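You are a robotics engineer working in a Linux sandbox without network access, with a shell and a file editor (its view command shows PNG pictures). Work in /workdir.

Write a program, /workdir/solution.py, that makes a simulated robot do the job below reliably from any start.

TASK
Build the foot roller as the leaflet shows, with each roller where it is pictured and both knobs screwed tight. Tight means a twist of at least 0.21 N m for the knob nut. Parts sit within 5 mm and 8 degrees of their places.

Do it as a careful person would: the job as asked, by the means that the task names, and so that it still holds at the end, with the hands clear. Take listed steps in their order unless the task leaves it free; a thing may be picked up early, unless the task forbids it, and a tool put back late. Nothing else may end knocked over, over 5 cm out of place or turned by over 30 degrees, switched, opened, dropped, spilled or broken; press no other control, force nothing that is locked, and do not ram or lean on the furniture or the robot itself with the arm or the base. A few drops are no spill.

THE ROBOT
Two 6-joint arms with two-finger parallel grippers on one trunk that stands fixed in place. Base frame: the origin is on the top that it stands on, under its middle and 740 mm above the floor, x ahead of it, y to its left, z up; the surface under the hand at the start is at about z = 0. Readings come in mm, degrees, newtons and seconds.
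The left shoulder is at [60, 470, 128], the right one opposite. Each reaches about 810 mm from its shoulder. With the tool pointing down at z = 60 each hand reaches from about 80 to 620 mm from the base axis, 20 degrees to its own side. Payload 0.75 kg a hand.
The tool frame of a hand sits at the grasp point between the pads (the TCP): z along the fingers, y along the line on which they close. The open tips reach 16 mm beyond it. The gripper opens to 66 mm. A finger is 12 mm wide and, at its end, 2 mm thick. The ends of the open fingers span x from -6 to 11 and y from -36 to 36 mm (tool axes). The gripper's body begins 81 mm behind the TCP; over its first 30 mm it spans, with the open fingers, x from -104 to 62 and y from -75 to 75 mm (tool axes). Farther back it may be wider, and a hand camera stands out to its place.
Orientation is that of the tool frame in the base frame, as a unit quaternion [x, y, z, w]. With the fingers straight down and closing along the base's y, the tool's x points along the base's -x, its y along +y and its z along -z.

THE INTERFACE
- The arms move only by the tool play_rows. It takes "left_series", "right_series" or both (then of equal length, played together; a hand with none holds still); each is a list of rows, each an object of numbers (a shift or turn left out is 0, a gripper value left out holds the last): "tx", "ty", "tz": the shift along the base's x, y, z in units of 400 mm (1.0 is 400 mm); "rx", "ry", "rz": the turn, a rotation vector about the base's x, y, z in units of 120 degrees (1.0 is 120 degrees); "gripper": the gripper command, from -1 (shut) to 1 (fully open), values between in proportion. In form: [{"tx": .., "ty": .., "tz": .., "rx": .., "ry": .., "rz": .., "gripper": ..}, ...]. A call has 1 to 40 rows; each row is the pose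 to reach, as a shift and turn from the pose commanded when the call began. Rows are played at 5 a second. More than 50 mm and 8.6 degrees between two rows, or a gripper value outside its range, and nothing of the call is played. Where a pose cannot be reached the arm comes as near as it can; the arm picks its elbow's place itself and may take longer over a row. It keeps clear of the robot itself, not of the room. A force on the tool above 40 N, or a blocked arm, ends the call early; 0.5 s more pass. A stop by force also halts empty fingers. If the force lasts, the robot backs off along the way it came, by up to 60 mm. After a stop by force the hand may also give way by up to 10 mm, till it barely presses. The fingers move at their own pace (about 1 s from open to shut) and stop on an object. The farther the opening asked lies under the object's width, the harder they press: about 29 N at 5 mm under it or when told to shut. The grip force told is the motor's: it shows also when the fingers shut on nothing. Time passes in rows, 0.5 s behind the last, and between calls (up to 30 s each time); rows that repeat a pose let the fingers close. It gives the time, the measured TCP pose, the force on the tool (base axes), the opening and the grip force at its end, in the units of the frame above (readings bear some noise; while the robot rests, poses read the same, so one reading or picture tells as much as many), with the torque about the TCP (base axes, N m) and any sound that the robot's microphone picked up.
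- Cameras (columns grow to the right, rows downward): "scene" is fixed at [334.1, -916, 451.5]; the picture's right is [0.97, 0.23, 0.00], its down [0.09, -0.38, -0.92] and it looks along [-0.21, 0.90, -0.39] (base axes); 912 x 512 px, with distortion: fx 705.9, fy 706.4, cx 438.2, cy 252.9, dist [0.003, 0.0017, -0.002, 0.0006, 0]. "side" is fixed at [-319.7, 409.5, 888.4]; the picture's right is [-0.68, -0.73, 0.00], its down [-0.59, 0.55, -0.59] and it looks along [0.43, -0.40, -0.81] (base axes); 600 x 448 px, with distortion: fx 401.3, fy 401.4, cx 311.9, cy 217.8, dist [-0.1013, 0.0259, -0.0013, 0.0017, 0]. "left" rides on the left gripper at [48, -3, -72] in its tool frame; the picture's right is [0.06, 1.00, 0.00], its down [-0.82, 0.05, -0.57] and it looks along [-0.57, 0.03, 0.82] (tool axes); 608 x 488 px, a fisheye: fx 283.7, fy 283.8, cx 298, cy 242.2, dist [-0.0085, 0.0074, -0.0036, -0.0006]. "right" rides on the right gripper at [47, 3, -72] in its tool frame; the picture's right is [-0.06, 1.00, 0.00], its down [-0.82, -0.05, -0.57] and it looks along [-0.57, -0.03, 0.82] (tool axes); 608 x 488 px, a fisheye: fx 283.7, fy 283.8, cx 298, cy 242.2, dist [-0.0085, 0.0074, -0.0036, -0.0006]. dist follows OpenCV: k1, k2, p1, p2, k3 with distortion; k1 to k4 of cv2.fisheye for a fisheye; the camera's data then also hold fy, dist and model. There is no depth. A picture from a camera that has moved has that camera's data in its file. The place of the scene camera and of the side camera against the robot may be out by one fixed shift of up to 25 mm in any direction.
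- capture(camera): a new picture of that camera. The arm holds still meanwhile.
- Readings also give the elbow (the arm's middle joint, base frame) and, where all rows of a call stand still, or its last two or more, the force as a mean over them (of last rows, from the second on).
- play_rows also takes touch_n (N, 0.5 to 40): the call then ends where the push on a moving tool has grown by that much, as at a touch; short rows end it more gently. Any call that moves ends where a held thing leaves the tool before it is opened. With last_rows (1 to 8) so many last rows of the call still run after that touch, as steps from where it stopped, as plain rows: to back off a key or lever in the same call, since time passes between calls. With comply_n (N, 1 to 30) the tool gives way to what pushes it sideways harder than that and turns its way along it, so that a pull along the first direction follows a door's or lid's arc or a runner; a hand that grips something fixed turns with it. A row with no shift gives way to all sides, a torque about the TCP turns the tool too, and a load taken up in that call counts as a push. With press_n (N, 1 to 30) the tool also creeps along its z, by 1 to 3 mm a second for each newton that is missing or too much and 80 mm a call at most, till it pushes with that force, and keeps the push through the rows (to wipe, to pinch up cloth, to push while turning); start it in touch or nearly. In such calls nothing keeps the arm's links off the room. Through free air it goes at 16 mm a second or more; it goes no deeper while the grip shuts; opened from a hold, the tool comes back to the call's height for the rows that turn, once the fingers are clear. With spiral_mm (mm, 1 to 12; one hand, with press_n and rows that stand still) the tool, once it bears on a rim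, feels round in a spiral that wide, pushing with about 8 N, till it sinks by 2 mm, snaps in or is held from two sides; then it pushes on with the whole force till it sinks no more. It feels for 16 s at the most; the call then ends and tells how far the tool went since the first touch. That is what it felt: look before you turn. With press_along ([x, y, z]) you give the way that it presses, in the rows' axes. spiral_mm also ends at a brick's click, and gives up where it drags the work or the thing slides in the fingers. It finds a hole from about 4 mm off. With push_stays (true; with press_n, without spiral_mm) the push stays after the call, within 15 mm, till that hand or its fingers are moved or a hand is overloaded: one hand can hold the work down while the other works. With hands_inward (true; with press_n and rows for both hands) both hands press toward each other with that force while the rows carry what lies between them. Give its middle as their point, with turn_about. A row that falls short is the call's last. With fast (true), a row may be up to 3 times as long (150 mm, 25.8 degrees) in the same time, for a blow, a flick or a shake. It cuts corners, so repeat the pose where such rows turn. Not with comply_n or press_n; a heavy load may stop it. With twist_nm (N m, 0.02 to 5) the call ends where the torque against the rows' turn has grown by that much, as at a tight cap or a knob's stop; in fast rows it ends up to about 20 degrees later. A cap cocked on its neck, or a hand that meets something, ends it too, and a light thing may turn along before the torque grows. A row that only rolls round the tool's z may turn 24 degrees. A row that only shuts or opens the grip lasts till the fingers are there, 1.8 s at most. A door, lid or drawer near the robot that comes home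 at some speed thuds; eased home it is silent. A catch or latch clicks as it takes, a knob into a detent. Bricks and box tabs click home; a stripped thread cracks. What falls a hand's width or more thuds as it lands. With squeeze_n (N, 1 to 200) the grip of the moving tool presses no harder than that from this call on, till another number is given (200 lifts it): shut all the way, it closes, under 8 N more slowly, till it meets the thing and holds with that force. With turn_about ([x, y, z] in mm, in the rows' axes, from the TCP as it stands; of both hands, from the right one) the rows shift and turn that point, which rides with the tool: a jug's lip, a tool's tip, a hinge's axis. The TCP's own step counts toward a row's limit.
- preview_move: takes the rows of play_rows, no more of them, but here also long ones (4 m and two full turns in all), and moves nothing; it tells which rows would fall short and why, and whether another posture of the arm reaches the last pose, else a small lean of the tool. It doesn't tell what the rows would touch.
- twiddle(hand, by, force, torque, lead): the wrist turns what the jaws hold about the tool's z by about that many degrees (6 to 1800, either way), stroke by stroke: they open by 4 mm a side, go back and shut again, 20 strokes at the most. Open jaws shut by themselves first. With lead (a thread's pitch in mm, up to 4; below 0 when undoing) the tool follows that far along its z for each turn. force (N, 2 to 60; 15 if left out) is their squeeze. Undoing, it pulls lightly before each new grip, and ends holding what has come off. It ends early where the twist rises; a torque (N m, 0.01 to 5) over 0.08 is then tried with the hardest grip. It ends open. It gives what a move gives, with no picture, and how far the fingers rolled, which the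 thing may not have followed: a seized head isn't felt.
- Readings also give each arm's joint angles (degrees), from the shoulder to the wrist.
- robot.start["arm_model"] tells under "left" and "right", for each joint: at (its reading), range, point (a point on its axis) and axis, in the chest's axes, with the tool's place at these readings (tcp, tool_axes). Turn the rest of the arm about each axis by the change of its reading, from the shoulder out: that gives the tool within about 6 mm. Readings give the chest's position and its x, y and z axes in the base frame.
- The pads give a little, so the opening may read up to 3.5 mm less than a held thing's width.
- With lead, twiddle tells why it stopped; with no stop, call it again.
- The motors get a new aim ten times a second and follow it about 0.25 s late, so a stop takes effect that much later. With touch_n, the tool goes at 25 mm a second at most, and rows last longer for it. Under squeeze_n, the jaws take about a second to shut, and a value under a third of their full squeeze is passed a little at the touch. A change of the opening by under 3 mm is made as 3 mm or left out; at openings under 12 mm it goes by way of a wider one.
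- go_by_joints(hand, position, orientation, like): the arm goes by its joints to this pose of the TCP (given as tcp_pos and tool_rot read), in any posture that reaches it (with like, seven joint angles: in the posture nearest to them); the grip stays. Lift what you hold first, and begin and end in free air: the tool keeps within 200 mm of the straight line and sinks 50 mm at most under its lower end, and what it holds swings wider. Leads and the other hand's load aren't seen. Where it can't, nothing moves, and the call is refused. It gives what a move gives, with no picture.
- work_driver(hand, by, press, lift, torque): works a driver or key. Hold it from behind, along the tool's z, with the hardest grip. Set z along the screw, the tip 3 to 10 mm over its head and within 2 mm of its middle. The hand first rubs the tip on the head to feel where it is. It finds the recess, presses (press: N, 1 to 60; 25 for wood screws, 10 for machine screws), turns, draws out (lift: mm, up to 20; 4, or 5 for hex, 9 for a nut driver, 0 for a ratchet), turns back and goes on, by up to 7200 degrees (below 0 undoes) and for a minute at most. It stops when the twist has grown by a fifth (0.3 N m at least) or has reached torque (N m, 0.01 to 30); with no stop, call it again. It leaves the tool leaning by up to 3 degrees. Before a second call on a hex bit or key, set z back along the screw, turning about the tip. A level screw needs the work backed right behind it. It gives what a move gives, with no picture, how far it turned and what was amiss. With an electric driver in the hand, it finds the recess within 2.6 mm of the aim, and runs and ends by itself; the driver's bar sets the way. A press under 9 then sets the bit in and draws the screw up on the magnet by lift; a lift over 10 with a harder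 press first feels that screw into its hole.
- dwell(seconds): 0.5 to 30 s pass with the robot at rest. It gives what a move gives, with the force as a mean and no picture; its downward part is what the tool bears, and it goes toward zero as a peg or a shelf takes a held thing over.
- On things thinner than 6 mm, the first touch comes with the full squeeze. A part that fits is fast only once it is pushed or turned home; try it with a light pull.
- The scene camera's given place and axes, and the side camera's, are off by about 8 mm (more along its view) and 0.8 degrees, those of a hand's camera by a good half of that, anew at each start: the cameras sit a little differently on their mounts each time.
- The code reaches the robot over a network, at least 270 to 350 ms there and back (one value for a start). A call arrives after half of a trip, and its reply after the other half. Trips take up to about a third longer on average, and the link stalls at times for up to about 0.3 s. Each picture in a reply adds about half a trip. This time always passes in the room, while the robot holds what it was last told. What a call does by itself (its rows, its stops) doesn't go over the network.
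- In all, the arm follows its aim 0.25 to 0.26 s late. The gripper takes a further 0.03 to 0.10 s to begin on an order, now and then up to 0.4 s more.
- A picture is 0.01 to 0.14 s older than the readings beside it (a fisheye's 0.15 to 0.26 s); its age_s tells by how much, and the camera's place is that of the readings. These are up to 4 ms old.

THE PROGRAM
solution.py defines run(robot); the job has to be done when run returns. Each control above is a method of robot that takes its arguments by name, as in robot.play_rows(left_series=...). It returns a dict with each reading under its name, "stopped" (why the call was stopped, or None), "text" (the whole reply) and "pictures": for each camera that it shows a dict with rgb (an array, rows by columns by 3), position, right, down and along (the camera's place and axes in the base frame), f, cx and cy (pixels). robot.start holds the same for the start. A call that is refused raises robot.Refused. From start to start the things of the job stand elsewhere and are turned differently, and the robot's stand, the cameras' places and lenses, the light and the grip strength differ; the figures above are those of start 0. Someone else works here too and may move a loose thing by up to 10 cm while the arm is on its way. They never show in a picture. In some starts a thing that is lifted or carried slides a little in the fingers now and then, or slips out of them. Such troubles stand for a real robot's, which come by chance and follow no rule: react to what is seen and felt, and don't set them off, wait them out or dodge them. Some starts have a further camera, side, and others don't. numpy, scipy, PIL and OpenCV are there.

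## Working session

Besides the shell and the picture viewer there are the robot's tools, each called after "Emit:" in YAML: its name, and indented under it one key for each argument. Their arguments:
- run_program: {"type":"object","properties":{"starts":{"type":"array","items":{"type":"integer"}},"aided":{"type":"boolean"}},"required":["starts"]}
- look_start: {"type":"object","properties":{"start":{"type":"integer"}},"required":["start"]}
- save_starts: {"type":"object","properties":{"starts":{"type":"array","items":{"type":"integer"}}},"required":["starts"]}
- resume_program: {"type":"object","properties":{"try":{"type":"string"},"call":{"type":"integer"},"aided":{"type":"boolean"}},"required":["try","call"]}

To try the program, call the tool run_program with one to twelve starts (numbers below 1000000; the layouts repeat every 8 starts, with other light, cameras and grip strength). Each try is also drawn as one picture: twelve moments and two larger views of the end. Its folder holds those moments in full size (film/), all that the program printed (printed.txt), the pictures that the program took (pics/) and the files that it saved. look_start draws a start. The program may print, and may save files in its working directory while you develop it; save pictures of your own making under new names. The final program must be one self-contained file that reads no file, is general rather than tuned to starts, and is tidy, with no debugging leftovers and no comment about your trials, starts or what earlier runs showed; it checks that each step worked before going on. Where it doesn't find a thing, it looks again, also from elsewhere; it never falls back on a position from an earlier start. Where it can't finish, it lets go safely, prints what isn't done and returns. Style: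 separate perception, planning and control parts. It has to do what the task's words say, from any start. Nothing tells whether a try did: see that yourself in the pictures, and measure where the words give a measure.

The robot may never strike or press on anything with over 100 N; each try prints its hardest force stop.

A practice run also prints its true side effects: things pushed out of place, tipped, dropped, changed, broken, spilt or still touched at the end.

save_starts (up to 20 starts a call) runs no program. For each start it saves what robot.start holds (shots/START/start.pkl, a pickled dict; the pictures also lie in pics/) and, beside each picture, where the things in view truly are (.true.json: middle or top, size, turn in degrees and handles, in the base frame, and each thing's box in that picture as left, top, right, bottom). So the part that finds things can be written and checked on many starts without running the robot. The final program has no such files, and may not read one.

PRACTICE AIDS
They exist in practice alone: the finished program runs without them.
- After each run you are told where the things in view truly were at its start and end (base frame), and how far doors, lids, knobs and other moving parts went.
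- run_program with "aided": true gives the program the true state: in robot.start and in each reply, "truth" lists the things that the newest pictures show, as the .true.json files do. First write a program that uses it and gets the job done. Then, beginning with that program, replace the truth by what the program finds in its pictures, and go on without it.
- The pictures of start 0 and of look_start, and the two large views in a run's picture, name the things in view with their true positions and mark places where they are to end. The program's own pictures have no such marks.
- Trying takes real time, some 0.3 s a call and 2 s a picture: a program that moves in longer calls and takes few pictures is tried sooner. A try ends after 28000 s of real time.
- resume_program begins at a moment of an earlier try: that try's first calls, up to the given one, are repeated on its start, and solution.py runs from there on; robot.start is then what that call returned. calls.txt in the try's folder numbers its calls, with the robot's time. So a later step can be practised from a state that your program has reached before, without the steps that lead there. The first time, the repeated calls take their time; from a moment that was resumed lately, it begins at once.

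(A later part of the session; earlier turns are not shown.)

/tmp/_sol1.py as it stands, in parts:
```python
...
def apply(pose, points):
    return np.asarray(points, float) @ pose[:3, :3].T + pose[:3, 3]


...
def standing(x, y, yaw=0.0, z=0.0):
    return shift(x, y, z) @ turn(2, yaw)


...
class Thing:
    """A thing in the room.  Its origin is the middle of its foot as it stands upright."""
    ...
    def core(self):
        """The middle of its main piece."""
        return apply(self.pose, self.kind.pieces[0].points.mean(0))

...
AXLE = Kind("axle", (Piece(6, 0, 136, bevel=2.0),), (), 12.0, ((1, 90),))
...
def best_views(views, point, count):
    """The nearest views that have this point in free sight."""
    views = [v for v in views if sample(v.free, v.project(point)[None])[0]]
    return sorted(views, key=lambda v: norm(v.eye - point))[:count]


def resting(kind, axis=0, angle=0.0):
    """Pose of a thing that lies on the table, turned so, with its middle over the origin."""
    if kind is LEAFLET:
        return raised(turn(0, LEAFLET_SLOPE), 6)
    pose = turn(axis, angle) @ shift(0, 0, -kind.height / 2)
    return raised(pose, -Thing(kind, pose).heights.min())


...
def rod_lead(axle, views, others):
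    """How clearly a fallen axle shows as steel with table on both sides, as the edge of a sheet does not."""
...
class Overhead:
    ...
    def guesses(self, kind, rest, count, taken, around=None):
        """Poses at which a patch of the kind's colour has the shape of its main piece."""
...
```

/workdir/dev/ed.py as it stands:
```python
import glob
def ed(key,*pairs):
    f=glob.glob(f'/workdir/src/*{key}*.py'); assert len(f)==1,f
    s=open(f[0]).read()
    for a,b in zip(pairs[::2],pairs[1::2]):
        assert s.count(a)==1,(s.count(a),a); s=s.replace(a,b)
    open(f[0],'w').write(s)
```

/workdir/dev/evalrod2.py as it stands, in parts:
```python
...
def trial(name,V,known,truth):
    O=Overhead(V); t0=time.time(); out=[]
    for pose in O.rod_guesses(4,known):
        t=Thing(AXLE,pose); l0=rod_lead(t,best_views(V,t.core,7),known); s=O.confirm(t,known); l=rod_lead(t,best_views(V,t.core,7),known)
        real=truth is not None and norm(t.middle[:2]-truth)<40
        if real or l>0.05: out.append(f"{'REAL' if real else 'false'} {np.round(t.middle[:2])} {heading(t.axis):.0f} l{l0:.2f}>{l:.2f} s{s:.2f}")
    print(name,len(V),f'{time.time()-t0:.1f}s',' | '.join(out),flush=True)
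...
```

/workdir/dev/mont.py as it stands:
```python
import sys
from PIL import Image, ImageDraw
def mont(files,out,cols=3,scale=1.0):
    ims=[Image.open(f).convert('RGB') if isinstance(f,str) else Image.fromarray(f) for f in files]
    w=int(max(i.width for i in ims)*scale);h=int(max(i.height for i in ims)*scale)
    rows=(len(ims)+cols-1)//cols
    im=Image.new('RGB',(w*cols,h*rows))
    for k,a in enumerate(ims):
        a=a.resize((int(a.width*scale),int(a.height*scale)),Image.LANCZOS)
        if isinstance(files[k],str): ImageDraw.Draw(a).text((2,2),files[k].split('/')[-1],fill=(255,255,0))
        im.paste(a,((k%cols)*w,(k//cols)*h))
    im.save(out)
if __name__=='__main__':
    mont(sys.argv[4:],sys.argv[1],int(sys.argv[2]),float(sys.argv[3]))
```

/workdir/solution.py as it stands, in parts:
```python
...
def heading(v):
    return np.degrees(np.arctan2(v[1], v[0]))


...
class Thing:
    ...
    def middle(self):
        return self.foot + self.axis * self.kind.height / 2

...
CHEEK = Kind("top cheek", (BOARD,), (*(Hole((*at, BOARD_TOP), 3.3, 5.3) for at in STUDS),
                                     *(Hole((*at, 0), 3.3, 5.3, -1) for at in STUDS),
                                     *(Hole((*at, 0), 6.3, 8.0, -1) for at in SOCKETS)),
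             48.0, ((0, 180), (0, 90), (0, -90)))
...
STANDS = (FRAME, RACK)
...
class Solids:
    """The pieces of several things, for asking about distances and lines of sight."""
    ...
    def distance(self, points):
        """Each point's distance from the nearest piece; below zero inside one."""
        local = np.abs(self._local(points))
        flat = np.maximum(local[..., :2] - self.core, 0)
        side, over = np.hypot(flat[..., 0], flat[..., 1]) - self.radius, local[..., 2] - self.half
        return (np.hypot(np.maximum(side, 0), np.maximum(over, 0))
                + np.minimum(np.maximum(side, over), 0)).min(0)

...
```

```bash
cd /workdir; cat src/g_scene.py src/h_plan.py; cat dev/recon.py dev/resume.py dev/x_drop.py
```

```text
# ======================================================================================
# Perception: keeping track of the things
# ======================================================================================


class Scene:
    """What is known of the things on the table, on the frame and in the hand."""

    def __init__(self):
        self.things = []
        self.laid_out = []  # where the kit stood at first: there is table between these spots
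        self.mishaps = []   # tool poses at which a step has failed
        self.dropped = []   # parts as they were when they left the fingers

    def all_of(self, kind):
        return [thing for thing in self.things if thing.kind is kind]

    def beside(self, thing):
        return [other for other in self.things if other is not thing]

    def unused(self, kind):
        return [thing for thing in self.all_of(kind) if thing.carrier is not self.frame]

    def crowding(self, parts):
        """The small loose things that stand close to any of these parts."""
        return [thing for thing in self.things if thing.kind in (*ROLLERS, NUT) and not thing.carrier
                and thing not in parts and any(norm((thing.middle - part.middle)[:2]) < 100 for part in parts)]

    @property
    def frame(self):
        return self.all_of(FRAME)[0]

    @property
    def missing(self):
        return Counter(KIT) - Counter(thing.kind for thing in self.things)

    def move(self, thing, pose):
        change = pose @ inv(thing.pose)
        for other in self.things:
            if thing in (other, other.carrier):
                other.pose = change @ other.pose

    def take_stock(self, views):
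        """Find what is missing; after the first time, also what has fallen over."""
        overhead, first = Overhead(views), not self.things
        if first:
            self.things += overhead.find({LEAFLET: 1}, self.things)
        self.things += overhead.find(self.missing & Counter([FRAME]), self.things)
        self.things += overhead.find(self.missing - Counter({FRAME: 1, AXLE: 3}), self.things, not first)
        for rack, at in itertools.product(self.all_of(RACK), RACK_SOCKETS):
            if self.missing[AXLE]:
                self.find_on(rack, AXLE, (*at, SOCKET_FLOOR), views)
        self.things += overhead.find(self.missing & Counter({AXLE: 3}), self.things, not first)
        for shelf in [thing for thing in self.things if thing.kind in (*STANDS, CHEEK) and not first]:
            small = Counter({kind: self.missing[kind] for kind in (*ROLLERS, NUT)})
            self.things += Overhead(views, shelf).find(+small, self.things, True)
        if first:
            self.laid_out = [thing.foot[:2] for thing in self.things if thing.kind in KIT]

    def find_on(self, stand, kind, foot, views):
        """Take note of a part at this place on the frame or the rack, if a new one is seen there."""
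        thing = Thing(kind, stand.pose @ shift(*foot), stand)
        if any(norm(other.foot - thing.foot) < 15 for other in self.all_of(kind)):
            return None
        if not self.track_seated(thing, best_views(views, thing.top, 5), 0.44 if kind is AXLE else 0.34):
            return None
        self.things.append(thing)
        return thing

    def review(self, views):
        """Strike off the loose things whose places are seen to be empty, and find what is missing."""
        for thing in list(self.things):
            near = [v for v in best_views(views, thing.middle, 5) if norm(v.eye - thing.foot) < 1.6 * v.eye[2]]
            if thing.carrier or thing.kind not in KIT or not near:
                continue
            if thing.kind in STANDS:
                result = self.fit_whole(thing, near, (2, 2, 0.5, 0, 0, 1))
                if result.count > 80 and result.support < WELL_SEEN - 0.04:
                    self.relocate(thing, views)
            elif colour_share(thing, near, self.things) < (0.45 if len(near) > 1 else 0.25):
                if not self.track(thing, near):
                    self.things.remove(thing)
        if self.missing:
            self.take_stock(views)

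    def fit_whole(self, stand, views, spread, start=None):
        """Fit a stand together with what it carries, beginning at its known pose or at another."""
        pieces, others = list(stand.kind.pieces), []
        for thing in self.beside(stand):
            if thing.carrier is stand and thing.kind is not NUT:
                x, y, z = apply(inv(stand.pose), thing.top) - (0, 0, thing.kind.height)
                pieces += [replace(piece, centre=(x, y), low=piece.low + z, high=piece.high + z,
                                   rough=piece.rough + 0.4) for piece in thing.kind.pieces]
            else:
                others.append(thing)
        whole = Thing(replace(stand.kind, pieces=tuple(pieces)), stand.pose if start is None else start)
        return fit(whole, views, spread, others)

    def fit_stand(self, stand, views):
        covered = any(other.carrier is stand and other.kind in ROLLERS for other in self.things)
        spread = (2.5, 2.5, 0.0 if covered else 0.5, 0, 0, 1.5)
        return fit_board(lambda pose: self.fit_whole(stand, views, spread, pose), stand.pose, 52, 5)

    def track(self, thing, views):
        """Measure a thing on the table anew, near its known place; False if it is not seen there."""
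        if thing.kind in STANDS:
            result = self.fit_stand(thing, views)
            seen = result.count >= 20 and result.support > WELL_SEEN - 0.04 * (result.count > 150)
        else:
            def attempt(pose):
                return fit_loose(replace(thing, pose=pose), views, self.beside(thing), 2.5, 0.5, 2.5)

            result = fit_cheek(attempt, thing.pose) if thing.kind is CHEEK else attempt(thing.pose)
            seen = self._borne_out(thing, result, views, WELL_SEEN - 0.06 * (thing.kind is NUT and not thing.upright))
        if seen:
            self.move(thing, result.pose)
        return seen

    def _borne_out(self, thing, result, views, support):
        share = colour_share(replace(thing, pose=result.pose), views, self.beside(thing))
        return result.count >= 15 and result.support > support and (result.evidence > 20 or not share < 0.2)

    def relocate(self, stand, views):
        """Find the frame or the rack again after it was moved, with all that it carries."""
        known = [thing for thing in self.things if stand not in (thing, thing.carrier)]
        start, best = stand.pose, Fit(stand.pose, WELL_SEEN)
        guesses = Overhead(views).guesses(stand.kind, resting(stand.kind), 6, known, (stand.foot, 160))
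        for pose in [start] + [raised(guess, start[2, 3]) for guess in guesses]:
            self.move(stand, pose if pose[:3, 0] @ start[:3, 0] > 0 else pose @ turn(2, 180))
            near = best_views(views, stand.foot, 6) or views
            for play in (8, 4):
                self.move(stand, self.fit_whole(stand, near, (play, play, 0, 0, 0, play / 2)).pose)
            result = self.fit_stand(stand, near)
            if result.count > 80 and result.support > best.support:
                best = result
        self.move(stand, best.pose)
        return best.count > 0

    def track_seated(self, thing, views, support=0.34):
        """See whether a part sits on its stand; measure how an axle leans and how a nut stands."""
        others = self.beside(thing)
        if thing.kind is AXLE:
            pivot = thing.foot + thing.axis * 8
            upright = standing(*pivot[:2], heading(thing.pose[:3, 0]), pivot[2] - 8)
            propped = any(other.kind in ROLLERS and norm(other.foot - pivot) < 15 for other in others)
            play = 2.2 if propped else 1.2
            result = fit(replace(thing, pose=upright), views, (0.2, 0.2, 0.2, play, play, 0), others, shift(*pivot))
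        elif thing.kind is NUT:
            result = max((fit(replace(thing, pose=raised(thing.pose, -drop) @ turn(2, spin)), views,
                              (2, 2, 2, 0, 0, 8), others) for spin in (0, 20, -20) for drop in (0, 5)),
                         key=lambda rival: rival.evidence)
        elif thing.kind is CHEEK:
            result = max((fit(replace(thing, pose=raised(thing.pose, lift)), views, (2, 2, 2, 0, 1.5, 1), others,
                              thing.pose) for lift in (0, 9)), key=lambda rival: rival.evidence)
            if result.pose[2, 3] > thing.foot[2] + 4:
                return False
        else:
            result = fit(thing, views, (0.8, 0.8, 0.8, 0, 0, 0.4), others)
        seen = self._borne_out(thing, result, views, support)
        if seen and thing.kind in (AXLE, NUT):
            thing.pose = result.pose
        return seen

    def track_held(self, thing, view):
        """Measure how a thing sits in the fingers; it may have slid down or swung between them."""
        pivot = standing(*view.tool[:2, 3], heading(view.tool[:3, 1]) - 90, view.tool[2, 3])
        others = self.beside(thing)

        def attempt(pose, along=1.2):
            return fit(replace(thing, pose=pose), [view], (along, 0.7, 2.5, 0.7, 1.5, 0.7), others, pivot)

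        best = attempt(thing.pose)
        slides = min(thing.crown - pivot[2, 3], 25) + np.arange(-min(thing.kind.height, 35), 15, 7)
        for swings in ((0,), (-10, 10), (-20, 20, -35, 35)):
            tries = [attempt(pivot @ turn(1, angle) @ shift(0, 0, -slide) @ inv(pivot) @ thing.pose)
                     for slide in slides for angle in swings]
            rival = attempt(max(tries + [best], key=lambda result: result.evidence).pose)
            # A nut's outline changes little with a swing, so it fits passably even at a wrong one.
            doubtful = thing.kind is NUT and any(swings) and rival.support < best.support + 0.06
            if rival.evidence > best.evidence + 2 and not doubtful:
                best = rival
            if best.support > (0.75 if thing.kind is NUT else 0.55):
                break
        if thing.kind is CHEEK:
            rival = fit_board(lambda pose: attempt(pose, 4), best.pose, 104, 2)
            best = rival if norm(difference(best.pose, rival.pose)) > 3 and rival.evidence > best.evidence + 1 else best
        if best.support > 0.42:
            thing.pose = best.pose
        return best.support > 0.42


# ======================================================================================
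# Planning: clearance and routes
# ======================================================================================

FULL_OPENING = 66.0
LONGEST_SPAN = 594.0
FOREARM_RADIUS = 48.0
ABOVE_ALL = STUD_TOP + 22

POLE_FOOT = Kind("pole", (Piece(54, 0, 48), Piece(40, 48, 105)))
POLE_TUBE = Kind("pole", (Piece(27, 0, 700),))
ARM_BASE = Kind("base", (Piece(105, -30, 6), Piece(68, 0, 86), Piece(10, 0, 68, (-130, 0), (55, 42))))
KEEP_OUT = Solids([Thing(Kind("zone", (Piece(119, -200, -42),)), np.eye(4))])  # the arm's own guard
GRIPPER = Kind("gripper", (Piece(4, -45, 16, core=(12, 34)), Piece(11, -102, -45, core=(15, 65)),
                           Piece(14, -137, -95, (-65, 0), (27, 10)), Piece(16, -98, -66, (51, 0)),
                           Piece(40, -250, -102)))
TURRET = Solids([Thing(Kind("turret", (Piece(20, -45, 24, core=(2, 34)),)), np.eye(4))])
UPPER_LINK = Solids([Thing(Kind("link", (Piece(20, 0, 70, core=(0, 34)), Piece(18, 70, 300, core=(0, 6)))),
                           np.eye(4))])


class Trouble(Exception):
    """A step did not work as planned."""


def gripper_balls(opening):
    """Balls (x, y, z, radius) that fill the gripper, in tool axes."""
    rail = itertools.product((-15, 0, 15), np.linspace(-65, 65, 11), [-91], [11])
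    bracket = itertools.product((-92, -74, -56, -38), (-10, 10), (-109, -123), [14])
    balls = [*rail, *bracket, (51, 0, -82, 16), *((0, 0, z, 40) for z in (-135, -165, -195, -215))]
    for z in (14.5, 10, 4, -3, -11, -20, -29, -38, -50, -62, -74):
        half, thick = (np.interp(-z, (-16, 40, 50), sizes) for sizes in ((6, 21, 24), (2, 19, 44)))
        radius = min(thick / 2, 10)
        for x in np.linspace(radius - half, half - radius, 3):
            for y in np.linspace(radius, thick - radius, 3 if thick > 20 else 1):
                balls += [(x, side * (opening / 2 + y), z, radius) for side in (-1, 1)]
    return np.array(balls, float)


def skin_balls(kind):
    """Small balls over the surface of a thing, in its own axes."""
    balls = []
    for piece in kind.pieces:
        ring = piece.points[piece.corners:2 * piece.corners, :2]
        ring = np.r_[ring, ring[:1]]
        run = np.r_[0, np.cumsum(norm(np.diff(ring, axis=0), axis=1))]
        for stop in np.arange(0, run[-1], 9):
            for z in np.linspace(piece.low, piece.high, int((piece.high - piece.low) / 14) + 2):
                balls.append([*(np.interp(stop, run, c) for c in ring.T), z, 0.5])
    return np.array(balls)


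class Room:
    """The room that one hand has among the things, with what it holds."""

    def __init__(self, kinematics, things, opening, load=None, grip=None):
        self.kinematics = kinematics
        self.balls = gripper_balls(opening)
        self.own = len(self.balls)
        if load is not None:
            skin = skin_balls(load)
            self.balls = np.r_[self.balls, np.c_[apply(grip, skin[:, :3]), skin[:, 3]]]
        x, y, _ = kinematics.shoulder
        things = [thing for thing in things if thing.carrier is not kinematics]
        self.solids = Solids([*things, Thing(ARM_BASE, shift(x, y, 0)), Thing(ARM_BASE, shift(x, -y, 0)),
                              Thing(POLE_FOOT, np.eye(4)), Thing(POLE_TUBE, shift(0, 0, 90) @ turn(1, -20))])

    def span(self, q):
        return norm(self.kinematics.frames(q)[4][:3, 3] - self.kinematics.shoulder)

    def joints(self, pose):
        """Joint angles for a pose that is well within reach, else None."""
        q = self.kinematics.joints(pose, 2)
        if q is None or q[4] < 14 or np.any((q < JOINT_LOW + 3) | (q > JOINT_HIGH - 3)):
            return None
        return q if self.span(q) < LONGEST_SPAN else None

    def gap(self, q):
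        """The least distance between the hand or the forearm and anything else."""
        if q is None:
            return -np.inf
        frames = self.kinematics.frames(q)
        points = apply(frames[6] @ inv(self.kinematics.true_mount), self.balls[:, :3])
        as_read = apply(self.kinematics.read_tool(q), self.balls[:self.own, :3]) - self.kinematics.shoulder
        distance = np.min([self.solids.distance(points), 3 * points[:, 2] - 2 * self.balls[:, 3],
                           TURRET.distance(apply(inv(frames[1]), points)),
                           UPPER_LINK.distance(apply(inv(frames[1] @ turn(1, q[1])), points))], axis=0)
        distance[:self.own] = np.minimum(distance[:self.own], KEEP_OUT.distance(as_read))
        forearm = np.linspace(frames[2][:3, 3], frames[4][:3, 3], 16)[:-1]
        return min((distance - self.balls[:, 3]).min(), self.solids.distance(forearm).min() - FOREARM_RADIUS)

    def gap_at(self, pose):
        return self.gap(self.joints(pose))

    def highest(self, pose, rise):
        """The pose raised by so much, or by as much of it as the arm's reach and room allow."""
        least = min(self.gap_at(pose), 3.0)
        for height in np.r_[np.arange(10, rise, 10), rise]:
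            if self.joints(raised(pose, height)) is None or self.gap_at(raised(pose, height)) < least - 1:
                return raised(pose, max(height - 10, 0))
        return raised(pose, rise)

    def lifted(self, q, rise):
        """A posture that much higher, with the fingers leaning outward as far as reach demands."""
        pose = raised(self.kinematics.tool(q), rise)
        for lean in (0, 12, 24, 36):
            high = self.joints(moved(pose, np.r_[0, 0, 0, -lean * turn(2, q[0])[:3, 1]]))
            if high is not None:
                return high
        return None

    def route(self, start, goal, margin=16.0):
        """Postures from start to goal, with room all along the straight ways between them."""
        weights = np.array([7.0, 7.0, 6.0, 3.5, 3.5, 1.5])
        ends = [(q, min(self.gap(q), margin) - 1.5) for q in (start, goal)]

        def roomy(q):
            return self.gap(q) > min(margin, *(gap + 0.15 * norm((q - end) * weights) for end, gap in ends))

        def passable(a, b):
            return all(roomy(q) for q in np.linspace(a, b, int(norm((a - b) * weights) / 14) + 2))

        if passable(start, goal):
            return [start, goal]
        chance = np.random.default_rng(0)
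        nodes = [self.lifted(q, rise) for q in np.linspace(start, goal, 4) for rise in (25, 60, 110, 170)]
        nodes += [self.lifted(q + chance.normal(size=6) * 70 / weights, chance.uniform(0, 150))
                  for q in np.linspace(start, goal, 40)]
        nodes = np.array([start, goal] + [q for q in nodes if q is not None and roomy(q)])
        costs = norm((nodes[:, None] - nodes) * weights, axis=2) + 40
        costs[0, 1] = np.inf
        for _ in range(150):
            before = dijkstra(costs, indices=0, return_predecessors=True)[1]
            if before[1] < 0:
                break
            way = [1]
            while way[0]:
                way.insert(0, before[way[0]])
            barred = next(((a, b) for a, b in zip(way, way[1:]) if not passable(nodes[a], nodes[b])), None)
            if barred is None:
                return list(nodes[way])
            costs[barred] = np.inf
        raise Trouble("there is no free way for the hand")


from S import *
def recon(d,st):
    d='/workdir/runs/'+d; start=pickle.load(open(f'/workdir/shots/{st}/start.pkl','rb')); K={h:make_kinematics(start,h) for h in HANDS}
    fs=sorted([f for f in glob.glob(d+'/pics/*.png') if '/000_' not in f],key=lambda f:int(os.path.basename(f).split('_')[0]))
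    for h in HANDS:
        K[h].mount=inv(stated_tool(start,h))@stated_camera(start['pictures'][h]); K[h].set_errors(K[h].errors)
        K[h].camera_cast=colour_cast([load_pic(f) for f in fs[:24] if h in f])
    V=[load_view(f,K) for f in fs[:24]]; C=Calibration(K)
    for v in V: C.add(v)
    print('solved',C.solve())
    return K,V,{int(os.path.basename(f).split('_')[0]):f for f in fs}
if __name__=='__main__':
    print([Run('032_start%d'%s).c['bias'] for s in (170,171,178)])
    K,V,F=recon('033_start5186',5186); sc=Scene(); sc.take_stock(V)
    for t in sc.things: print(t.kind.name,vec(t.pose))
    pickle.dump((K,F,[(t.kind.name,t.pose,t.carrier.kind.name if t.carrier else None) for t in sc.things]),open('/tmp/r5186.pkl','wb')) if 0 else None
    ims=[]
    for n in (672,674,676,678,682,684,686,688,690,693):
        v=load_view(F[n],K); im=v.rgb.copy(); cv2.circle(im,v.project((271,-52,13)).round().astype(int),25,(255,0,0)); cv2.putText(im,str(n),(10,30),0,1,(255,255,0),2); ims.append(cv2.resize(im,(380,305),interpolation=cv2.INTER_AREA))
    mont(ims,'/tmp/a.png',5)
"""python3 resume.py RUN CALL [extra.py ...] : builds a solution.py that goes on from that state"""
import sys,pickle,base64,build
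run,call=sys.argv[1],int(sys.argv[2])
c=pickle.load(open(f'/workdir/runs/{run}/cal.pkl','rb'))
blob=base64.b64encode(pickle.dumps(dict({k:c[k] for k in('err','mount','bias','sh')},cast=c.get('cast'),state=c['states'][call],n=call))).decode()
s=build.source('wrap.py')+f"\nRES=pickle.loads(__import__('base64').b64decode('{blob}'))\n"+'''
KINDS={k.name:k for k in (*KIT,LEAFLET,GRIPPER)}
def make_kinematics(start,h):
    k=Kinematics(h,RES['sh'][h]); k.mount=RES['mount'][h]; k.camera_bias=RES['bias'][h]; k.set_errors(RES['err'][h]); k.camera_cast=RES['cast'][h] if RES['cast'] else np.zeros(3); return k
def _restore(s):
    st=RES['state']; D=[d for d in st['things'] if d[0]!='gripper']; T=[Thing(KINDS[k],p) for k,p,_ in D]
    if s.arm.hand!=st['hand']: s.arm,s.other=s.other,s.arm
    for a in (s.arm,s.other): vars(a).update(st['arms'][a.hand])
    s.scene.things=T+[s.other.body]; vars(s.scene).update(st['extra'])
    for t,(_,_,c) in zip(T,D):
        t.carrier=next((x for x in T if x.kind.name==c),None)
        if c=='gripper':
            a=next((a for a in (s.arm,s.other) if a.hand in st['load']),None)
            if a: a.load,t.carrier=t,a.body
            else: s.scene.things.remove(t)
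    for p,d in zip(s.places,st['done']):
        p.done=d
        p.part=next((t for t in T if t.kind is p.kind and t.carrier is s.scene.frame and norm(t.foot-p.pose(s.scene.frame,p.foot[2])[:3,3])<12),None)
Builder.survey=_restore
_c=Builder.complete
Builder.complete=lambda s,p:None if p.done else _c(s,p)
_P=Proxy.__init__
def _p(s,r):
    _P(s,r); G['n']=RES['n']; s.start=s.dwell(seconds=0.5)
Proxy.__init__=_p
'''+''.join('\n'+open(f).read() for f in sys.argv[3:])
compile(s,'s','exec'); open('/workdir/solution.py','w').write(s)
hook(Builder,'clear_drop_sites',before=lambda s,p:say(' CLEAR_DROP',[vec(t.pose) for t in s.scene.dropped]))
def _restore2(s):
    _restore(s)
    s.scene.things.append(Thing(AXLE,s.arm.pose@s.arm.grip,s.arm.body))
    s.arm.forget_aim(); s.recover(s.places[1],1)
Builder.survey=_restore2
_c2=Builder.complete
def _complete(s,p):
    if p.kind is not AXLE: raise SystemExit
    _c2(s,p)
Builder.complete=_complete
```

```bash
cd /workdir; cat src/i_choose.py
```

```text
# ======================================================================================
# Planning: how to take a part and how to bring it to its place
# ======================================================================================


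@dataclass(frozen=True)
class Handling:
    """How a kind of part is held and brought in.  Heights are those of its foot over the frame's."""

    hold: float      # height of the TCP over the part's foot
    leans: tuple     # how far the fingers may lean against the part's axis, the best first
    opening: float
    mouth: float     # height at which the part meets what it goes into or onto
    hover: tuple     # where the camera sees past it: ahead, aside and above the mouth


ROLLER_LEANS = (12, 0, 22, 32, -15)
HANDLING = {AXLE: Handling(112, (15, 5, 25, 35, -8), 34, BOARD_TOP, (0, 0, 45)),
            RIBBED: Handling(21, ROLLER_LEANS, 54, AXLE_TOP, (26, 0, 42)),
            KNOBBED: Handling(21, ROLLER_LEANS, 54, AXLE_TOP, (26, 0, 42)),
            LONG: Handling(44, ROLLER_LEANS, 54, AXLE_TOP, (26, 0, 42)),
            CHEEK: Handling(20, (0, 10, 20, 30), FULL_OPENING, STUD_TOP, (30, 100, 35)),
            NUT: Handling(21, (8, 0, 16, 24, -10, 33, -22), 46, STUD_TOP, (22, 0, 18))}
YAWS = np.arange(0.0, 360.0, 15.0)
GRIP_SPINS = {CHEEK: (0.0,), NUT: np.arange(0.0, 360.0, 60.0)}
STROKE = 120.0


@dataclass
class Place:
    """Where a part is to be set, in the frame's axes, and the part once it has been seen there."""

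    name: str
    kind: Kind
    foot: tuple
    part: Thing = None
    misses: int = 0
    done: bool = False

    def pose(self, frame, height, spin=0.0):
        return frame.pose @ standing(*self.foot[:2], spin, height)


def leaflet_places():
    """All places, in the leaflet's order."""
    sides = ("left", "middle", "right")
    places = [Place(f"{side} axle", AXLE, (*at, SOCKET_FLOOR)) for side, at in zip(sides, SOCKETS)][::-1]
    heights = [BOARD_TOP] * 3
    for number, step in enumerate(ROLLER_STEPS, 3):
        for axle, kind in step:
            places.append(Place(f"{kind.name} of step {number}", kind, (*SOCKETS[axle], heights[axle])))
            heights[axle] += kind.height
    places.append(Place(CHEEK.name, CHEEK, (0, 0, SHOULDER)))
    return places + [Place(f"{side} knob nut", NUT, (*at, THREAD_START)) for side, at in zip(sides[::2], STUDS)]


@dataclass
class Choice:
    """A pose of the tool for doing something, and how awkward it is."""

    cost: float = np.inf
    pose: np.ndarray = None


@dataclass
class Grasp(Choice):
    hand: str = None
    thing: Thing = None
    grip: np.ndarray = None   # the thing's pose in the tool's axes
    opening: float = 0.0
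    entry: np.ndarray = None  # shift with which the hand comes down and goes up


@dataclass
class Delivery(Choice):
    spin: float = 0.0
    height: float = 0.0       # at which the part is let go


def cheapest(choices):
    return min(choices, key=lambda choice: choice.cost, default=Choice())


def strain(room, poses):
    """How awkward these tool poses are; infinite if one is out of reach or lacks room."""
    postures = [room.joints(pose) for pose in poses]
    if any(q is None for q in postures) or np.abs(np.diff(postures, axis=0)).max(initial=0) > 90:
        return np.inf
    gap, span = min(room.gap(q) for q in postures), max(room.span(q) for q in postures)
    if gap < 1.5:
        return np.inf
    return (max(11 - gap, 0) / 3) ** 2 + (max(span - 530, 0) / 35) ** 2 + (np.mean(postures, 0)[5] / 110) ** 2


def distrust(scene, pose):
    """The added cost of a tool pose like one that has failed before."""
    return 5.0 * sum(norm(difference(pose, mishap)) < 28 for mishap in scene.mishaps)


def upright_grips(kind):
    """Ways to hold an upright part: the cost, and its pose in the tool's axes."""
    handling = HANDLING[kind]
    sides = {CHEEK: ((0, 0), (0, 180)), NUT: ((0, 30), (1, 15), (1, 45), (2.5, 0))}.get(kind, ((0, 0),))
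    for (cost, spin), lean in itertools.product(sides, handling.leans):
        yield cost + ((lean - handling.leans[0]) / 12) ** 2, inv(pointing_down((0, 0, handling.hold), spin, lean))


def lean_of(grip):
    """How far the fingers lean against the held part's axis."""
    return heading(-grip[(2, 0), 2])


def badly_held(kind, grip, first_grip):
    """Whether a nut has swung since it was taken, or a cheek is held off its middle or so as to hide the frame."""
    if kind is NUT:
        return abs(lean_of(grip) - lean_of(first_grip)) > 8
    return kind is CHEEK and (abs(inv(grip)[0, 3]) > 12 or not -18 < lean_of(grip) < 35)


def choose_grasp(kinematics, scene, thing, grip, pose=None):
    """The best way to come by this grip: at the given pose, else from any side of an upright thing."""
    poses = [thing.pose @ turn(2, spin) @ inv(grip) for spin in GRIP_SPINS.get(thing.kind, YAWS)]
    wide, outward = HANDLING[thing.kind].opening, (thing.middle - kinematics.shoulder) * (1, 1, 0)
    choices = []
    for opening, setback in itertools.product((wide, wide - 7), (0, 10, 20) if norm(outward) < 160 else (0,)):
        room, entry = Room(kinematics, scene.beside(thing), opening), shift(*setback * unit(outward))
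        for tool in poses if pose is None else [pose]:
            lift = np.clip(225 - tool[2, 3], 40, 90)
            cost = strain(room, [entry @ raised(tool, lift * share) for share in (0, 0.22, 0.55, 1)])
            cost += (wide - opening) / 4 + (setback / 6) ** 2 + distrust(scene, tool)
            choices.append(Grasp(cost, tool, kinematics.hand, thing, grip, opening, entry))
        if cheapest(choices).cost < 2:
            break
    return cheapest(choices)


def hover_pose(room, tool, kind):
    """From the tool's pose at the mouth, the pose from which the camera sees the place."""
    ahead, aside, above = HANDLING[kind].hover
    across = unit(tool[:3, 1] * (1, 1, 0))
    poses = [shift(*(ahead * np.cross(across, UP) + side * aside * across + above * UP)) @ tool
             for side in ((-1, 1) if aside else (0,))]
    return min(poses, key=lambda pose: strain(room, [pose])) if aside else poses[0]


def choose_delivery(kinematics, scene, place, grip, load=None):
    """The best turn of a held part about its place's axis, and how far down the hand can take it."""
    room = Room(kinematics, scene.beside(load), place.kind.width + 9)
    mouth, seat = HANDLING[place.kind].mouth, place.foot[2]
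    entrance = place.pose(scene.frame, mouth + 8)[None, :3, 3]
    choices = []
    for spin in (0.0,) if place.kind is CHEEK else YAWS:
        tool = place.pose(scene.frame, mouth, spin) @ inv(grip)
        lowest = mouth - 24 if place.kind in ROLLERS else seat
        hover = hover_pose(room, tool, place.kind)
        cost = strain(room, [raised(tool, lowest - mouth), tool, hover]) + distrust(scene, tool)
        cost += sum(2 * room.solids.hide(entrance, (pose @ kinematics.true_mount)[:3, 3], 6).any()
                    for pose in (tool, hover))
        while cost < np.inf and lowest > seat + 2 and room.gap_at(raised(tool, lowest - 8 - mouth)) > 8:
            lowest = max(lowest - 8, seat + 2)
        choices.append(Delivery(cost + (lowest - seat) / 25, tool, spin, lowest))
    return cheapest(choices)


def choose_fetch(arms, scene, place):
    """The best hand, part and grasp for filling a place."""
    best = Choice()
    for (cost, grip), kinematics in itertools.product(upright_grips(place.kind), arms):
        parts = [thing for thing in scene.unused(place.kind)
                 if thing.upright and norm(thing.foot - kinematics.shoulder) < 720]
        if cost > best.cost or not parts:
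            continue
        cost += choose_delivery(kinematics, scene, place, grip).cost
        for thing in parts:
            if cost < best.cost - 0.2:
                grasp = choose_grasp(kinematics, scene, thing, grip)
                best = cheapest([best, replace(grasp, cost=cost + grasp.cost)])
    return best


def choose_regrip(arms, scene, thing):
    """The best hand and grasp for taking hold of an upright part where it sits."""
    ways = [(cost, choose_grasp(kinematics, scene, thing, grip))
            for (cost, grip), kinematics in itertools.product(upright_grips(thing.kind), arms)]
    return cheapest(replace(grasp, cost=cost + grasp.cost) for cost, grasp in ways)


def choose_tightening(arms, scene, place):
    """A grasp on the cheek's far end, and one for the other hand from which it can turn the nut."""
    cheek, nut, end = scene.all_of(CHEEK)[0], place.part, -np.sign(place.foot[0])
    nut_grip = inv(pointing_down((0, 0, HANDLING[NUT].hold), 30))
    pairs = []
    for helper, worker in itertools.permutations(arms):
        for along, lean in itertools.product((80, 95), (35, 45, 25)):
            steady = choose_grasp(helper, scene, cheek, inv(pointing_down((end * along, 0, 16), 90 + 90 * end, lean)))
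            room = Room(worker, [*scene.beside(nut), Thing(GRIPPER, steady.pose)], HANDLING[NUT].opening)
            for spin in GRIP_SPINS[NUT] if steady.cost < np.inf else ():
                tool = nut.pose @ turn(2, spin) @ inv(nut_grip)
                sweep = [raised(tool, 5) @ turn(2, angle) for angle in np.linspace(0, STROKE + 10, 6)]
                cost = strain(room, [raised(tool, 36)] + sweep) + distrust(scene, tool)
                cost += steady.cost + ((lean - 38) / 10) ** 2 + (along - 80) / 15
                pairs.append((steady, Grasp(cost, tool, worker.hand, nut, nut_grip, HANDLING[NUT].opening, np.eye(4))))
    return min(pairs, key=lambda pair: pair[1].cost, default=(Choice(), Choice()))


# ======================================================================================
# Planning: standing a fallen part up, or passing one on by way of the table
# ======================================================================================


def set_down_pose(kind, grip):
    """The tool's pose that has a held part on the table: upright if the grip allows, else on its side."""
    lean = lean_of(grip)
    tool = pointing_down((0, 0, 0), 0, lean if abs(lean) < 58 else lean - 90 * np.sign(lean))
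    if abs(lean) < 58:
        tool = moved(tool, np.r_[0, 0, 0, swing((tool @ grip)[:3, 2], UP)])
    part = Thing(kind, tool @ grip)
    return shift(*-part.core[:2], -part.heights.min()) @ tool


def tip_excess(tool):
    """How far the tool has to go back along its z for the fingertips to clear the table."""
    return (2.5 - apply(tool, [(-6, 0, 16), (6, 0, 16)])[:, 2].min()) / -tool[2, 2]


def righting_grasps(thing):
    """Ways to take a fallen part: the cost, the tool's pose and the grip.  Leaning fingers can tip it up."""
    if thing.kind is CHEEK:
        return
    stances, floor = [thing.pose], max(thing.heights.min(), 0)
    if thing.kind in ROUND:
        stances.append(thing.pose @ shift(0, 0, thing.kind.height) @ turn(0, 180))
    for stance in stances:
        tilt = angle_between(stance[:3, 2], UP)
        yaws = [heading(stance[:3, 2])] if tilt < 160 else heading(stance[:3, 1]) + GRIP_SPINS[NUT]
        half, level = min(tilt, 90) / 2, max(90 - tilt, 0)
        ways = [(0, 0, -half), (1, 0, 7 - half)] + [(25, 0, level), (25, 180, -level)] * bool(tilt < 160)
        offsets = (0, 22, -22) if thing.kind is AXLE else (0,)
        for yaw, (cost, about, lean), offset in itertools.product(yaws, ways, offsets):
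            tool = pointing_down(thing.core + offset * stance[:3, 2], yaw + about, lean)
            back = max(tip_excess(raised(tool, -floor)),
                       tip_excess(set_down_pose(thing.kind, inv(tool) @ stance)) + 1, 4)
            tool = tool @ shift(0, 0, -back)
            yield cost + abs(offset) / 5, tool, inv(tool) @ stance


def free_spots(kinematics, scene, load, goal):
    """Spots on the table within reach, with their costs: the best have room and are near the goal."""
    x, y, _ = kinematics.shoulder
    table = cv2.convexHull(np.float32([*scene.laid_out, (x, y), (x, -y), (0, 0)]))
    spots = np.array([(*spot, 10) for spot in itertools.product(range(-200, 500, 25), range(-475, 500, 25))
                      if cv2.pointPolygonTest(table, spot, True) > 10 and 180 < norm(np.subtract(spot, (x, y))) < 620])
    tall = Room(kinematics, [thing for thing in scene.things if thing.kind in (*STANDS, LEAFLET)], 0).solids
    costs = (norm(spots[:, :2] - goal[:2], axis=1) / 60 + (np.maximum(115 - tall.distance(spots), 0) / 16) ** 2
             + (np.maximum(65 - Solids(scene.beside(load)).distance(spots), 0) / 12) ** 2)
    return [(costs[k], spots[k, :2]) for k in np.argsort(costs)[:16]]


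def choose_put_down(kinematics, scene, load, grip, goal):
    """Where and how turned to set a held part on the table, so that it can be taken again."""
    others, pose = scene.beside(load), set_down_pose(load.kind, grip)
    room = Room(kinematics, others, HANDLING[load.kind].opening, load.kind, grip)
    empty = Room(kinematics, others, HANDLING[load.kind].opening)
    choices = []
    for (cost, spot), yaw in itertools.product(free_spots(kinematics, scene, load, goal), YAWS[::2]):
        tool = standing(*spot, yaw) @ pose
        cost += strain(room, [raised(tool, 5), raised(tool, 50)]) + distrust(scene, tool)
        part = Thing(load.kind, tool @ grip)
        if cost < np.inf and not part.upright:
            cost += min((extra + strain(empty, [raised(again, 5), raised(again, 90)])
                         for extra, again, _ in righting_grasps(part)), default=0)
        choices.append(Choice(cost, tool))
    return cheapest(choices)


def hemmed_in(arms, scene, places):
    """The nuts that stand too near the frame to be taken once it is built up."""
    later = Scene()
    later.things = [thing for thing in scene.things if thing.kind in (*STANDS, LEAFLET, NUT)]
    later.things += [Thing(p.kind, p.pose(scene.frame, p.foot[2])) for p in places if p.kind is not NUT]
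    return [nut for nut in scene.unused(NUT) if nut.upright and not any(
        cost < 4.5 and cost + choose_grasp(kinematics, later, nut, grip).cost < 4.5
        for (cost, grip), kinematics in itertools.product(upright_grips(NUT), arms))]


def choose_relay(arms, scene, parts, goal):
    """The best grasp on one of these parts for setting it down anew, handier for its goal."""
    choices = []
    for thing, kinematics in itertools.product(parts, arms):
        ways = [(cost, None, grip) for cost, grip in upright_grips(thing.kind)]
        for cost, tool, grip in ways if thing.upright else righting_grasps(thing):
            grasp = choose_grasp(kinematics, scene, thing, grip, tool)
            if grasp.cost < np.inf:
                choices.append((replace(grasp, cost=cost + grasp.cost), kinematics))
    return next((grasp for grasp, kinematics in sorted(choices, key=lambda pair: pair[0].cost)[:8]
                 if choose_put_down(kinematics, scene, grasp.thing, grasp.grip, goal).cost < np.inf), Choice())


# ======================================================================================
# Planning: drawing the frame away from a part that it hems in
# ======================================================================================

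POST_WIDTH, POST_OPENING = 12.0, 34.0
STAND_OFF = shift(0, 0, -55)


@dataclass
class Drag(Choice):
    hand: str = None
    grip: np.ndarray = None    # the frame's pose in the tool's axes
    change: np.ndarray = None  # the frame's move, in its own axes


def dragged(post, way):
    """The frame's move, in its own axes, as one post is drawn this way and the other end trails."""
    return standing(*np.add(post, way), np.degrees(way[1] / (1.8 * post[0]))) @ shift(-post[0], -post[1], 0)


def choose_drag(arms, scene, parts):
    """The best way to draw the frame, by a post, from one of these parts that could be taken but for it."""
    frame, rest = scene.frame, Scene()
    rest.things, rest.laid_out = [t for t in scene.things if frame not in (t, t.carrier)], scene.laid_out
    wanted = choose_relay(arms, rest, [part for part in parts if part.heights.min() < 8], frame.foot)
    if wanted.cost == np.inf:
        return wanted

    def clearance(change):
        return Solids([Thing(FRAME, frame.pose @ change)]).distance(wanted.thing.middle[None])[0]

    choices = []
    for kinematics, post, aside in itertools.product(arms, STUDS, range(-40, 41, 20)):
        grip = inv(pointing_down((*post, 48), 90 + 90 * np.sign(post[0]) + aside, 55))
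        tool = frame.pose @ inv(grip)
        cost = strain(Room(kinematics, scene.things, POST_OPENING), [tool, tool @ STAND_OFF]) + distrust(scene, tool)
        room = Room(kinematics, rest.things, POST_OPENING, FRAME, grip)
        for bearing in YAWS[::2] if cost < np.inf else ():
            halfway, change = (dragged(post, length * turn(2, bearing)[:2, 0]) for length in (24, 48))
            gain = clearance(change) - clearance(np.eye(4))
            if gain > 15:
                path = [raised(frame.pose @ step @ inv(grip), 5) for step in (halfway, change)]
                total = cost + strain(room, path + [path[-1] @ STAND_OFF]) + (48 - gain) / 6
                choices.append(Drag(total, tool, kinematics.hand, grip, change))
    return cheapest(choices)


# ======================================================================================
# Planning: where to look from
# ======================================================================================

# Views of the table: distance and bearing from the shoulder, height, and the tool's yaw, lean and roll.
SURVEY = ((260, 10, 270, 40, -5, 0), (320, 35, 255, -50, 0, 10), (330, 55, 255, 100, 0, 0),
          (420, 58, 260, 60, 10, 0), (480, 72, 255, 10, 25, 0), (400, 80, 255, -50, 0, -5),
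          (380, 66, 260, -110, 0, 0), (300, 92, 270, -45, 5, -10), (190, 100, 255, 30, -5, 10),
          (200, 62, 280, 0, -15, -8), (260, 70, 255, 0, 30, 0), (330, 62, 320, 0, 10, 0))
AT_REST = (260, 10, 275, 0, 0, 0)


def survey_pose(kinematics, distance, bearing, z, yaw, lean, roll):
    inward = -np.sign(kinematics.shoulder[1])
    spot = kinematics.shoulder[:2] + distance * turn(2, inward * bearing)[:2, 0]
    return pointing_down((*spot, z), inward * (bearing + yaw), lean, inward * roll)


def side_views(room, frame, place):
    """Tool poses from which the camera sees a place from either side of the frame."""
    for side in (90, -90):
        poses = [(place.pose(frame, 230, side + aside) @ pointing_down((-110, 0, 0), 0), aside)
                 for aside in range(-60, 61, 20)]
        best = cheapest(Choice(strain(room, [pose]) + (aside / 40) ** 2, pose) for pose, aside in poses)
        if best.cost < np.inf:
            yield best.pose
```

```bash
cd /workdir/dev; cp solution_037.py ../solution.py; python3 - <<'E'
s=open('evalrod2.py').read()
s=s.replace("""        if real or l>0.05: out.append(f"{'REAL' if real else 'false'} {np.round(t.middle[:2])} {heading(t.axis):.0f} l{l0:.2f}>{l:.2f} s{s:.2f}")""",
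"""        line=t.foot+np.linspace(8,128,16)[:,None]*t.axis; dd=Solids([k for k in known if k.kind in (*STANDS,CHEEK)]).distance(line)
        if real or s>0.4: out.append(f"{'REAL' if real else 'false'} {np.round(t.middle[:2])} {heading(t.axis):.0f} l{l0:.2f}>{l:.2f} s{s:.2f} d{dd.min():.1f}/{np.median(dd):.1f} z{t.middle[2]:.1f}")""")
open('evalrod2.py','w').write(s)
E
nproc; cat S.py | head -30; (time python3 evalrod2.py real) 2>&1 | sed 's/ | /\n      /g'
```

```text
2
import os
os.environ['OMP_NUM_THREADS']=os.environ['OPENBLAS_NUM_THREADS']='1'
import build,pickle,json,time,sys,glob
_f=f'/tmp/_sol{os.getpid()%4}.py'
open(_f,'w').write(build.source())
exec(compile(build.source(),_f,'exec'))
from mont import mont
np.set_printoptions(precision=2,suppress=True,linewidth=200)
cv2.setNumThreads(1)
def load_pic(f):
    p=json.load(open(f[:-4]+'.json')); p['rgb']=cv2.imread(f)[...,::-1].copy(); return p
def kin(st):
    start=pickle.load(open(f'/workdir/shots/{st}/start.pkl','rb')); K={h:make_kinematics(start,h) for h in HANDS}
    for h,e in pickle.load(open(f'/workdir/dev/err{st}.pkl','rb')).items(): K[h].set_errors(e)
    return K
def load_view(f,K,opening=66):
    h='left' if 'left' in f else 'right'; return View(load_pic(f),K[h],opening)
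def rect(v,o,ex,ey,w,h,px=450,tick=5,title=''):
    s=px/w; a,b=np.meshgrid(np.arange(int(w*s))/s-w/2,h/2-np.arange(int(h*s))/s)
    u=v.project(np.array(o)+a[...,None]*ex+b[...,None]*ey).astype(np.float32)
    im=cv2.remap(v.rgb,u[...,0],u[...,1],cv2.INTER_CUBIC); g=im.copy()
    for t in np.arange(-int(w/2/tick),int(w/2/tick)+1)*tick:
        x=int(round((t+w/2)*s)); cv2.line(g,(x,0),(x,im.shape[0]),(255,0,255) if t==0 else (0,0,255))
        for i in(g,im): cv2.putText(i,str(t),(x-8,10),0,.35,(255,255,0))
    for t in np.arange(-int(h/2/tick),int(h/2/tick)+1)*tick:
        y=int(round((h/2-t)*s)); cv2.line(g,(0,y),(im.shape[1],y),(255,0,255) if t==0 else (0,0,255))
        for i in(g,im): cv2.putText(i,str(t),(0,y+4),0,.35,(255,255,0))
    im=cv2.addWeighted(im,.75,g,.25,0); cv2.putText(im,title,(30,30),0,.5,(255,255,255)); return im
def top(v,o,w,h=None,yaw=0,**k):
    T=turn(2,yaw); return rect(v,o,T[:3,0],T[:3,1],w,h or w,**k)
039_start313 121-133 5 1.1s REAL [277.  43.] 85 l0.56>0.47 s0.53 d54.3/62.5 z1.6
039_start313 121-148 12 1.8s REAL [277.  48.] 85 l0.56>0.26 s0.52 d54.8/63.4 z4.2
      false [214.  69.] -87 l0.44>0.27 s0.74 d1.7/1.9 z0.1
      false [215.  53.] -87 l0.37>0.28 s0.76 d1.6/1.8 z-0.1
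039_start313 176-188 5 1.0s false [214.  70.] -87 l0.37>0.60 s0.70 d0.8/0.9 z0.5
      false [213.  79.] -87 l0.33>0.54 s0.63 d0.7/0.9 z0.8
      false [215.  51.] -87 l0.30>0.63 s0.70 d0.7/1.0 z0.5
039_start313 214-226 5 0.9s REAL [311.  29.] 72 l0.70>0.71 s0.58 d74.3/95.6 z2.0
039_start313 253-300 21 2.0s REAL [  80. -251.] 121 l0.76>0.56 s0.69 d127.4/167.4 z7.5
040_start313 207-219 5 1.1s false [213.  84.] -87 l0.34>0.30 s0.60 d1.4/1.4 z0.0
      false [214.  63.] -87 l0.33>0.41 s0.70 d1.0/1.1 z0.4
      false [215.  50.] -86 l0.32>0.39 s0.68 d0.6/1.0 z0.7
040_start313 225-237 5 0.8s REAL [276.  44.] 86 l0.63>0.55 s0.52 d54.2/61.2 z3.4
      REAL [274.  13.] 88 l0.63>0.59 s0.49 d51.9/57.8 z3.3
040_start313 258-310 24 2.0s REAL [219.  68.] -87 l0.69>0.65 s0.65 d6.0/6.4 z4.7
      REAL [221.  35.] -87 l0.67>0.66 s0.78 d6.0/6.1 z5.1
      REAL [220.  48.] -87 l0.66>0.67 s0.73 d6.0/6.2 z5.0
      REAL [221.  18.] -87 l0.65>0.64 s0.78 d5.5/5.8 z6.0
040_start313 334-347 5 1.1s REAL [221.  35.] -87 l0.69>0.71 s0.77 d6.1/6.3 z2.7
      REAL [221.  29.] -87 l0.66>0.68 s0.82 d5.7/6.0 z3.2
      REAL [220.  55.] -87 l0.66>0.64 s0.69 d6.3/6.3 z2.6
      REAL [222.  13.] -87 l0.62>0.65 s0.79 d5.6/6.0 z3.4
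040_start313 360-410 23 2.0s REAL [209.  61.] -87 l0.69>-0.84 s0.00 d-4.3/-4.1 z7.5
      REAL [221.  35.] -87 l0.68>0.72 s0.75 d6.1/6.2 z3.7
      REAL [220.  48.] -87 l0.66>0.73 s0.71 d6.1/6.2 z4.0
      REAL [221.  22.] -87 l0.65>0.71 s0.76 d5.8/6.0 z4.1

real	0m16.196s
user	0m15.641s
sys	0m0.222s
```

```bash
cd /workdir/dev; cat > e7.py <<'E'
from ed import ed
ed('f_find','''        """The likeliest poses of a fallen axle: out on the table, or rolled up against a board."""
        rest = resting(AXLE, *AXLE.tumbles[0])
        poses = self.guesses(AXLE, rest, 4 * count, known)
        for board in [thing for thing in known if thing.kind in (*STANDS, CHEEK) and not thing.carrier]:
            aside = board.kind.pieces[0].core[1] + board.kind.pieces[0].radius + AXLE.width / 2
            poses += [standing(*apply(board.pose, (along, side * aside, 0))[:2], heading(board.pose[:3, 0])) @ rest
                      for along in range(-105, 106, 15) for side in (-1, 1)]
        axles = [Thing(AXLE, pose) for pose in poses]
        axles.sort(key=lambda axle: -rod_lead(axle, best_views(self.views, axle.core, 7), known))
        return [axle.pose for axle in axles[:count]]
''','''        """The likeliest poses of a fallen axle: out on the table, and rolled up against a board."""
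        rest, alongside = resting(AXLE, *AXLE.tumbles[0]), []
        for board in [thing for thing in known if thing.kind in (*STANDS, CHEEK) and not thing.carrier]:
            aside = board.kind.pieces[0].core[1] + board.kind.pieces[0].radius + AXLE.width / 2
            alongside += [standing(*apply(board.pose, (along, side * aside, 0))[:2], heading(board.pose[:3, 0])) @ rest
                          for along in range(-105, 106, 15) for side in (-1, 1)]

        def lead(pose):
            axle = Thing(AXLE, pose)
            return rod_lead(axle, best_views(self.views, axle.core, 7), known)

        return [pose for poses in (self.guesses(AXLE, rest, 4 * count, known), alongside)
                for pose in sorted(poses, key=lead, reverse=True)[:count]]
''','''            lead = rod_lead(thing, views, known)
            return result.support + 0.15 * lead if lead > 0.25 else 0.0
''','''            # The shaded side of a board looks like steel too, but an axle fitted to it lies half inside it.
            lead, gap = rod_lead(thing, views, known), Solids(known).distance(thing.core[None])[0]
            return result.support + 0.15 * lead if lead > 0.25 and gap > 4 else 0.0
''')
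E
python3 e7.py; (python3 evalrod2.py real > /tmp/r1.txt 2>&1 &) ; time python3 evalrod2.py none 2>&1 | sed 's/ | /\n      /g'; sed 's/ | /\n      /g' /tmp/r1.txt
```

```text
039_start304 24 2.5s 
039_start304 5 0.9s 
039_start304 5 1.1s 
039_start305 24 2.2s 
039_start305 5 1.2s 
039_start305 5 0.8s 
039_start306 24 2.6s 
039_start306 5 1.0s 
039_start306 5 1.0s 
039_start308 24 2.5s 
039_start308 5 1.0s 
039_start308 5 1.0s 
039_start309 24 2.8s 
039_start309 5 1.1s 
039_start309 5 1.1s 
039_start310 24 2.3s 
039_start310 5 0.9s 
039_start310 5 1.1s 
039_start311 24 2.3s 
039_start311 5 1.0s 
039_start311 5 1.1s 
039_start312 24 2.4s 
039_start312 5 0.9s 
039_start312 5 1.1s 
039_start313 24 2.6s 
039_start313 5 1.3s 
039_start313 5 1.0s 
039_start314 24 2.6s 
039_start314 5 1.1s 
039_start314 5 1.0s 
039_start317 24 2.6s 
039_start317 5 0.9s 
039_start317 5 1.1s 
9_start41203 24 2.5s 
9_start41203 5 1.0s 
9_start41203 5 1.0s 
039_start313 121-133 5 1.4s REAL [277.  43.] 85 l0.56>0.47 s0.53 d54.3/62.5 z1.6
039_start313 121-148 12 2.2s REAL [277.  48.] 85 l0.56>0.26 s0.52 d54.8/63.4 z4.2
039_start313 176-188 5 1.3s REAL [277.  39.] 85 l0.20>0.27 s0.54 d54.0/62.4 z10.2
039_start313 214-226 5 1.1s REAL [311.  29.] 72 l0.70>0.71 s0.58 d74.3/95.6 z2.0
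039_start313 253-300 21 2.3s REAL [  80. -251.] 121 l0.76>0.56 s0.69 d127.4/167.4 z7.5
040_start313 207-219 5 1.2s 
040_start313 225-237 5 0.8s REAL [276.  44.] 86 l0.63>0.55 s0.52 d54.2/61.2 z3.4
      REAL [274.  13.] 88 l0.63>0.59 s0.49 d51.9/57.8 z3.3
040_start313 258-310 24 2.4s REAL [219.  68.] -87 l0.69>0.65 s0.65 d6.0/6.4 z4.7
      REAL [221.  35.] -87 l0.67>0.66 s0.78 d6.0/6.1 z5.1
      REAL [220.  48.] -87 l0.66>0.67 s0.73 d6.0/6.2 z5.0
      REAL [221.  18.] -87 l0.65>0.64 s0.78 d5.5/5.8 z6.0
040_start313 334-347 5 1.2s REAL [221.  35.] -87 l0.69>0.71 s0.77 d6.1/6.3 z2.7
      REAL [221.  29.] -87 l0.66>0.68 s0.82 d5.7/6.0 z3.2
      REAL [220.  55.] -87 l0.66>0.64 s0.69 d6.3/6.3 z2.6
      REAL [222.  13.] -87 l0.62>0.65 s0.79 d5.6/6.0 z3.4
040_start313 360-410 23 2.4s REAL [209.  61.] -87 l0.69>-0.84 s0.00 d-4.3/-4.1 z7.5
      REAL [221.  35.] -87 l0.68>0.72 s0.75 d6.1/6.2 z3.7
      REAL [220.  48.] -87 l0.66>0.73 s0.71 d6.1/6.2 z4.0
      REAL [221.  22.] -87 l0.65>0.71 s0.76 d5.8/6.0 z4.1
real	1m3.906s
user	1m2.684s
sys	0m0.432s
```

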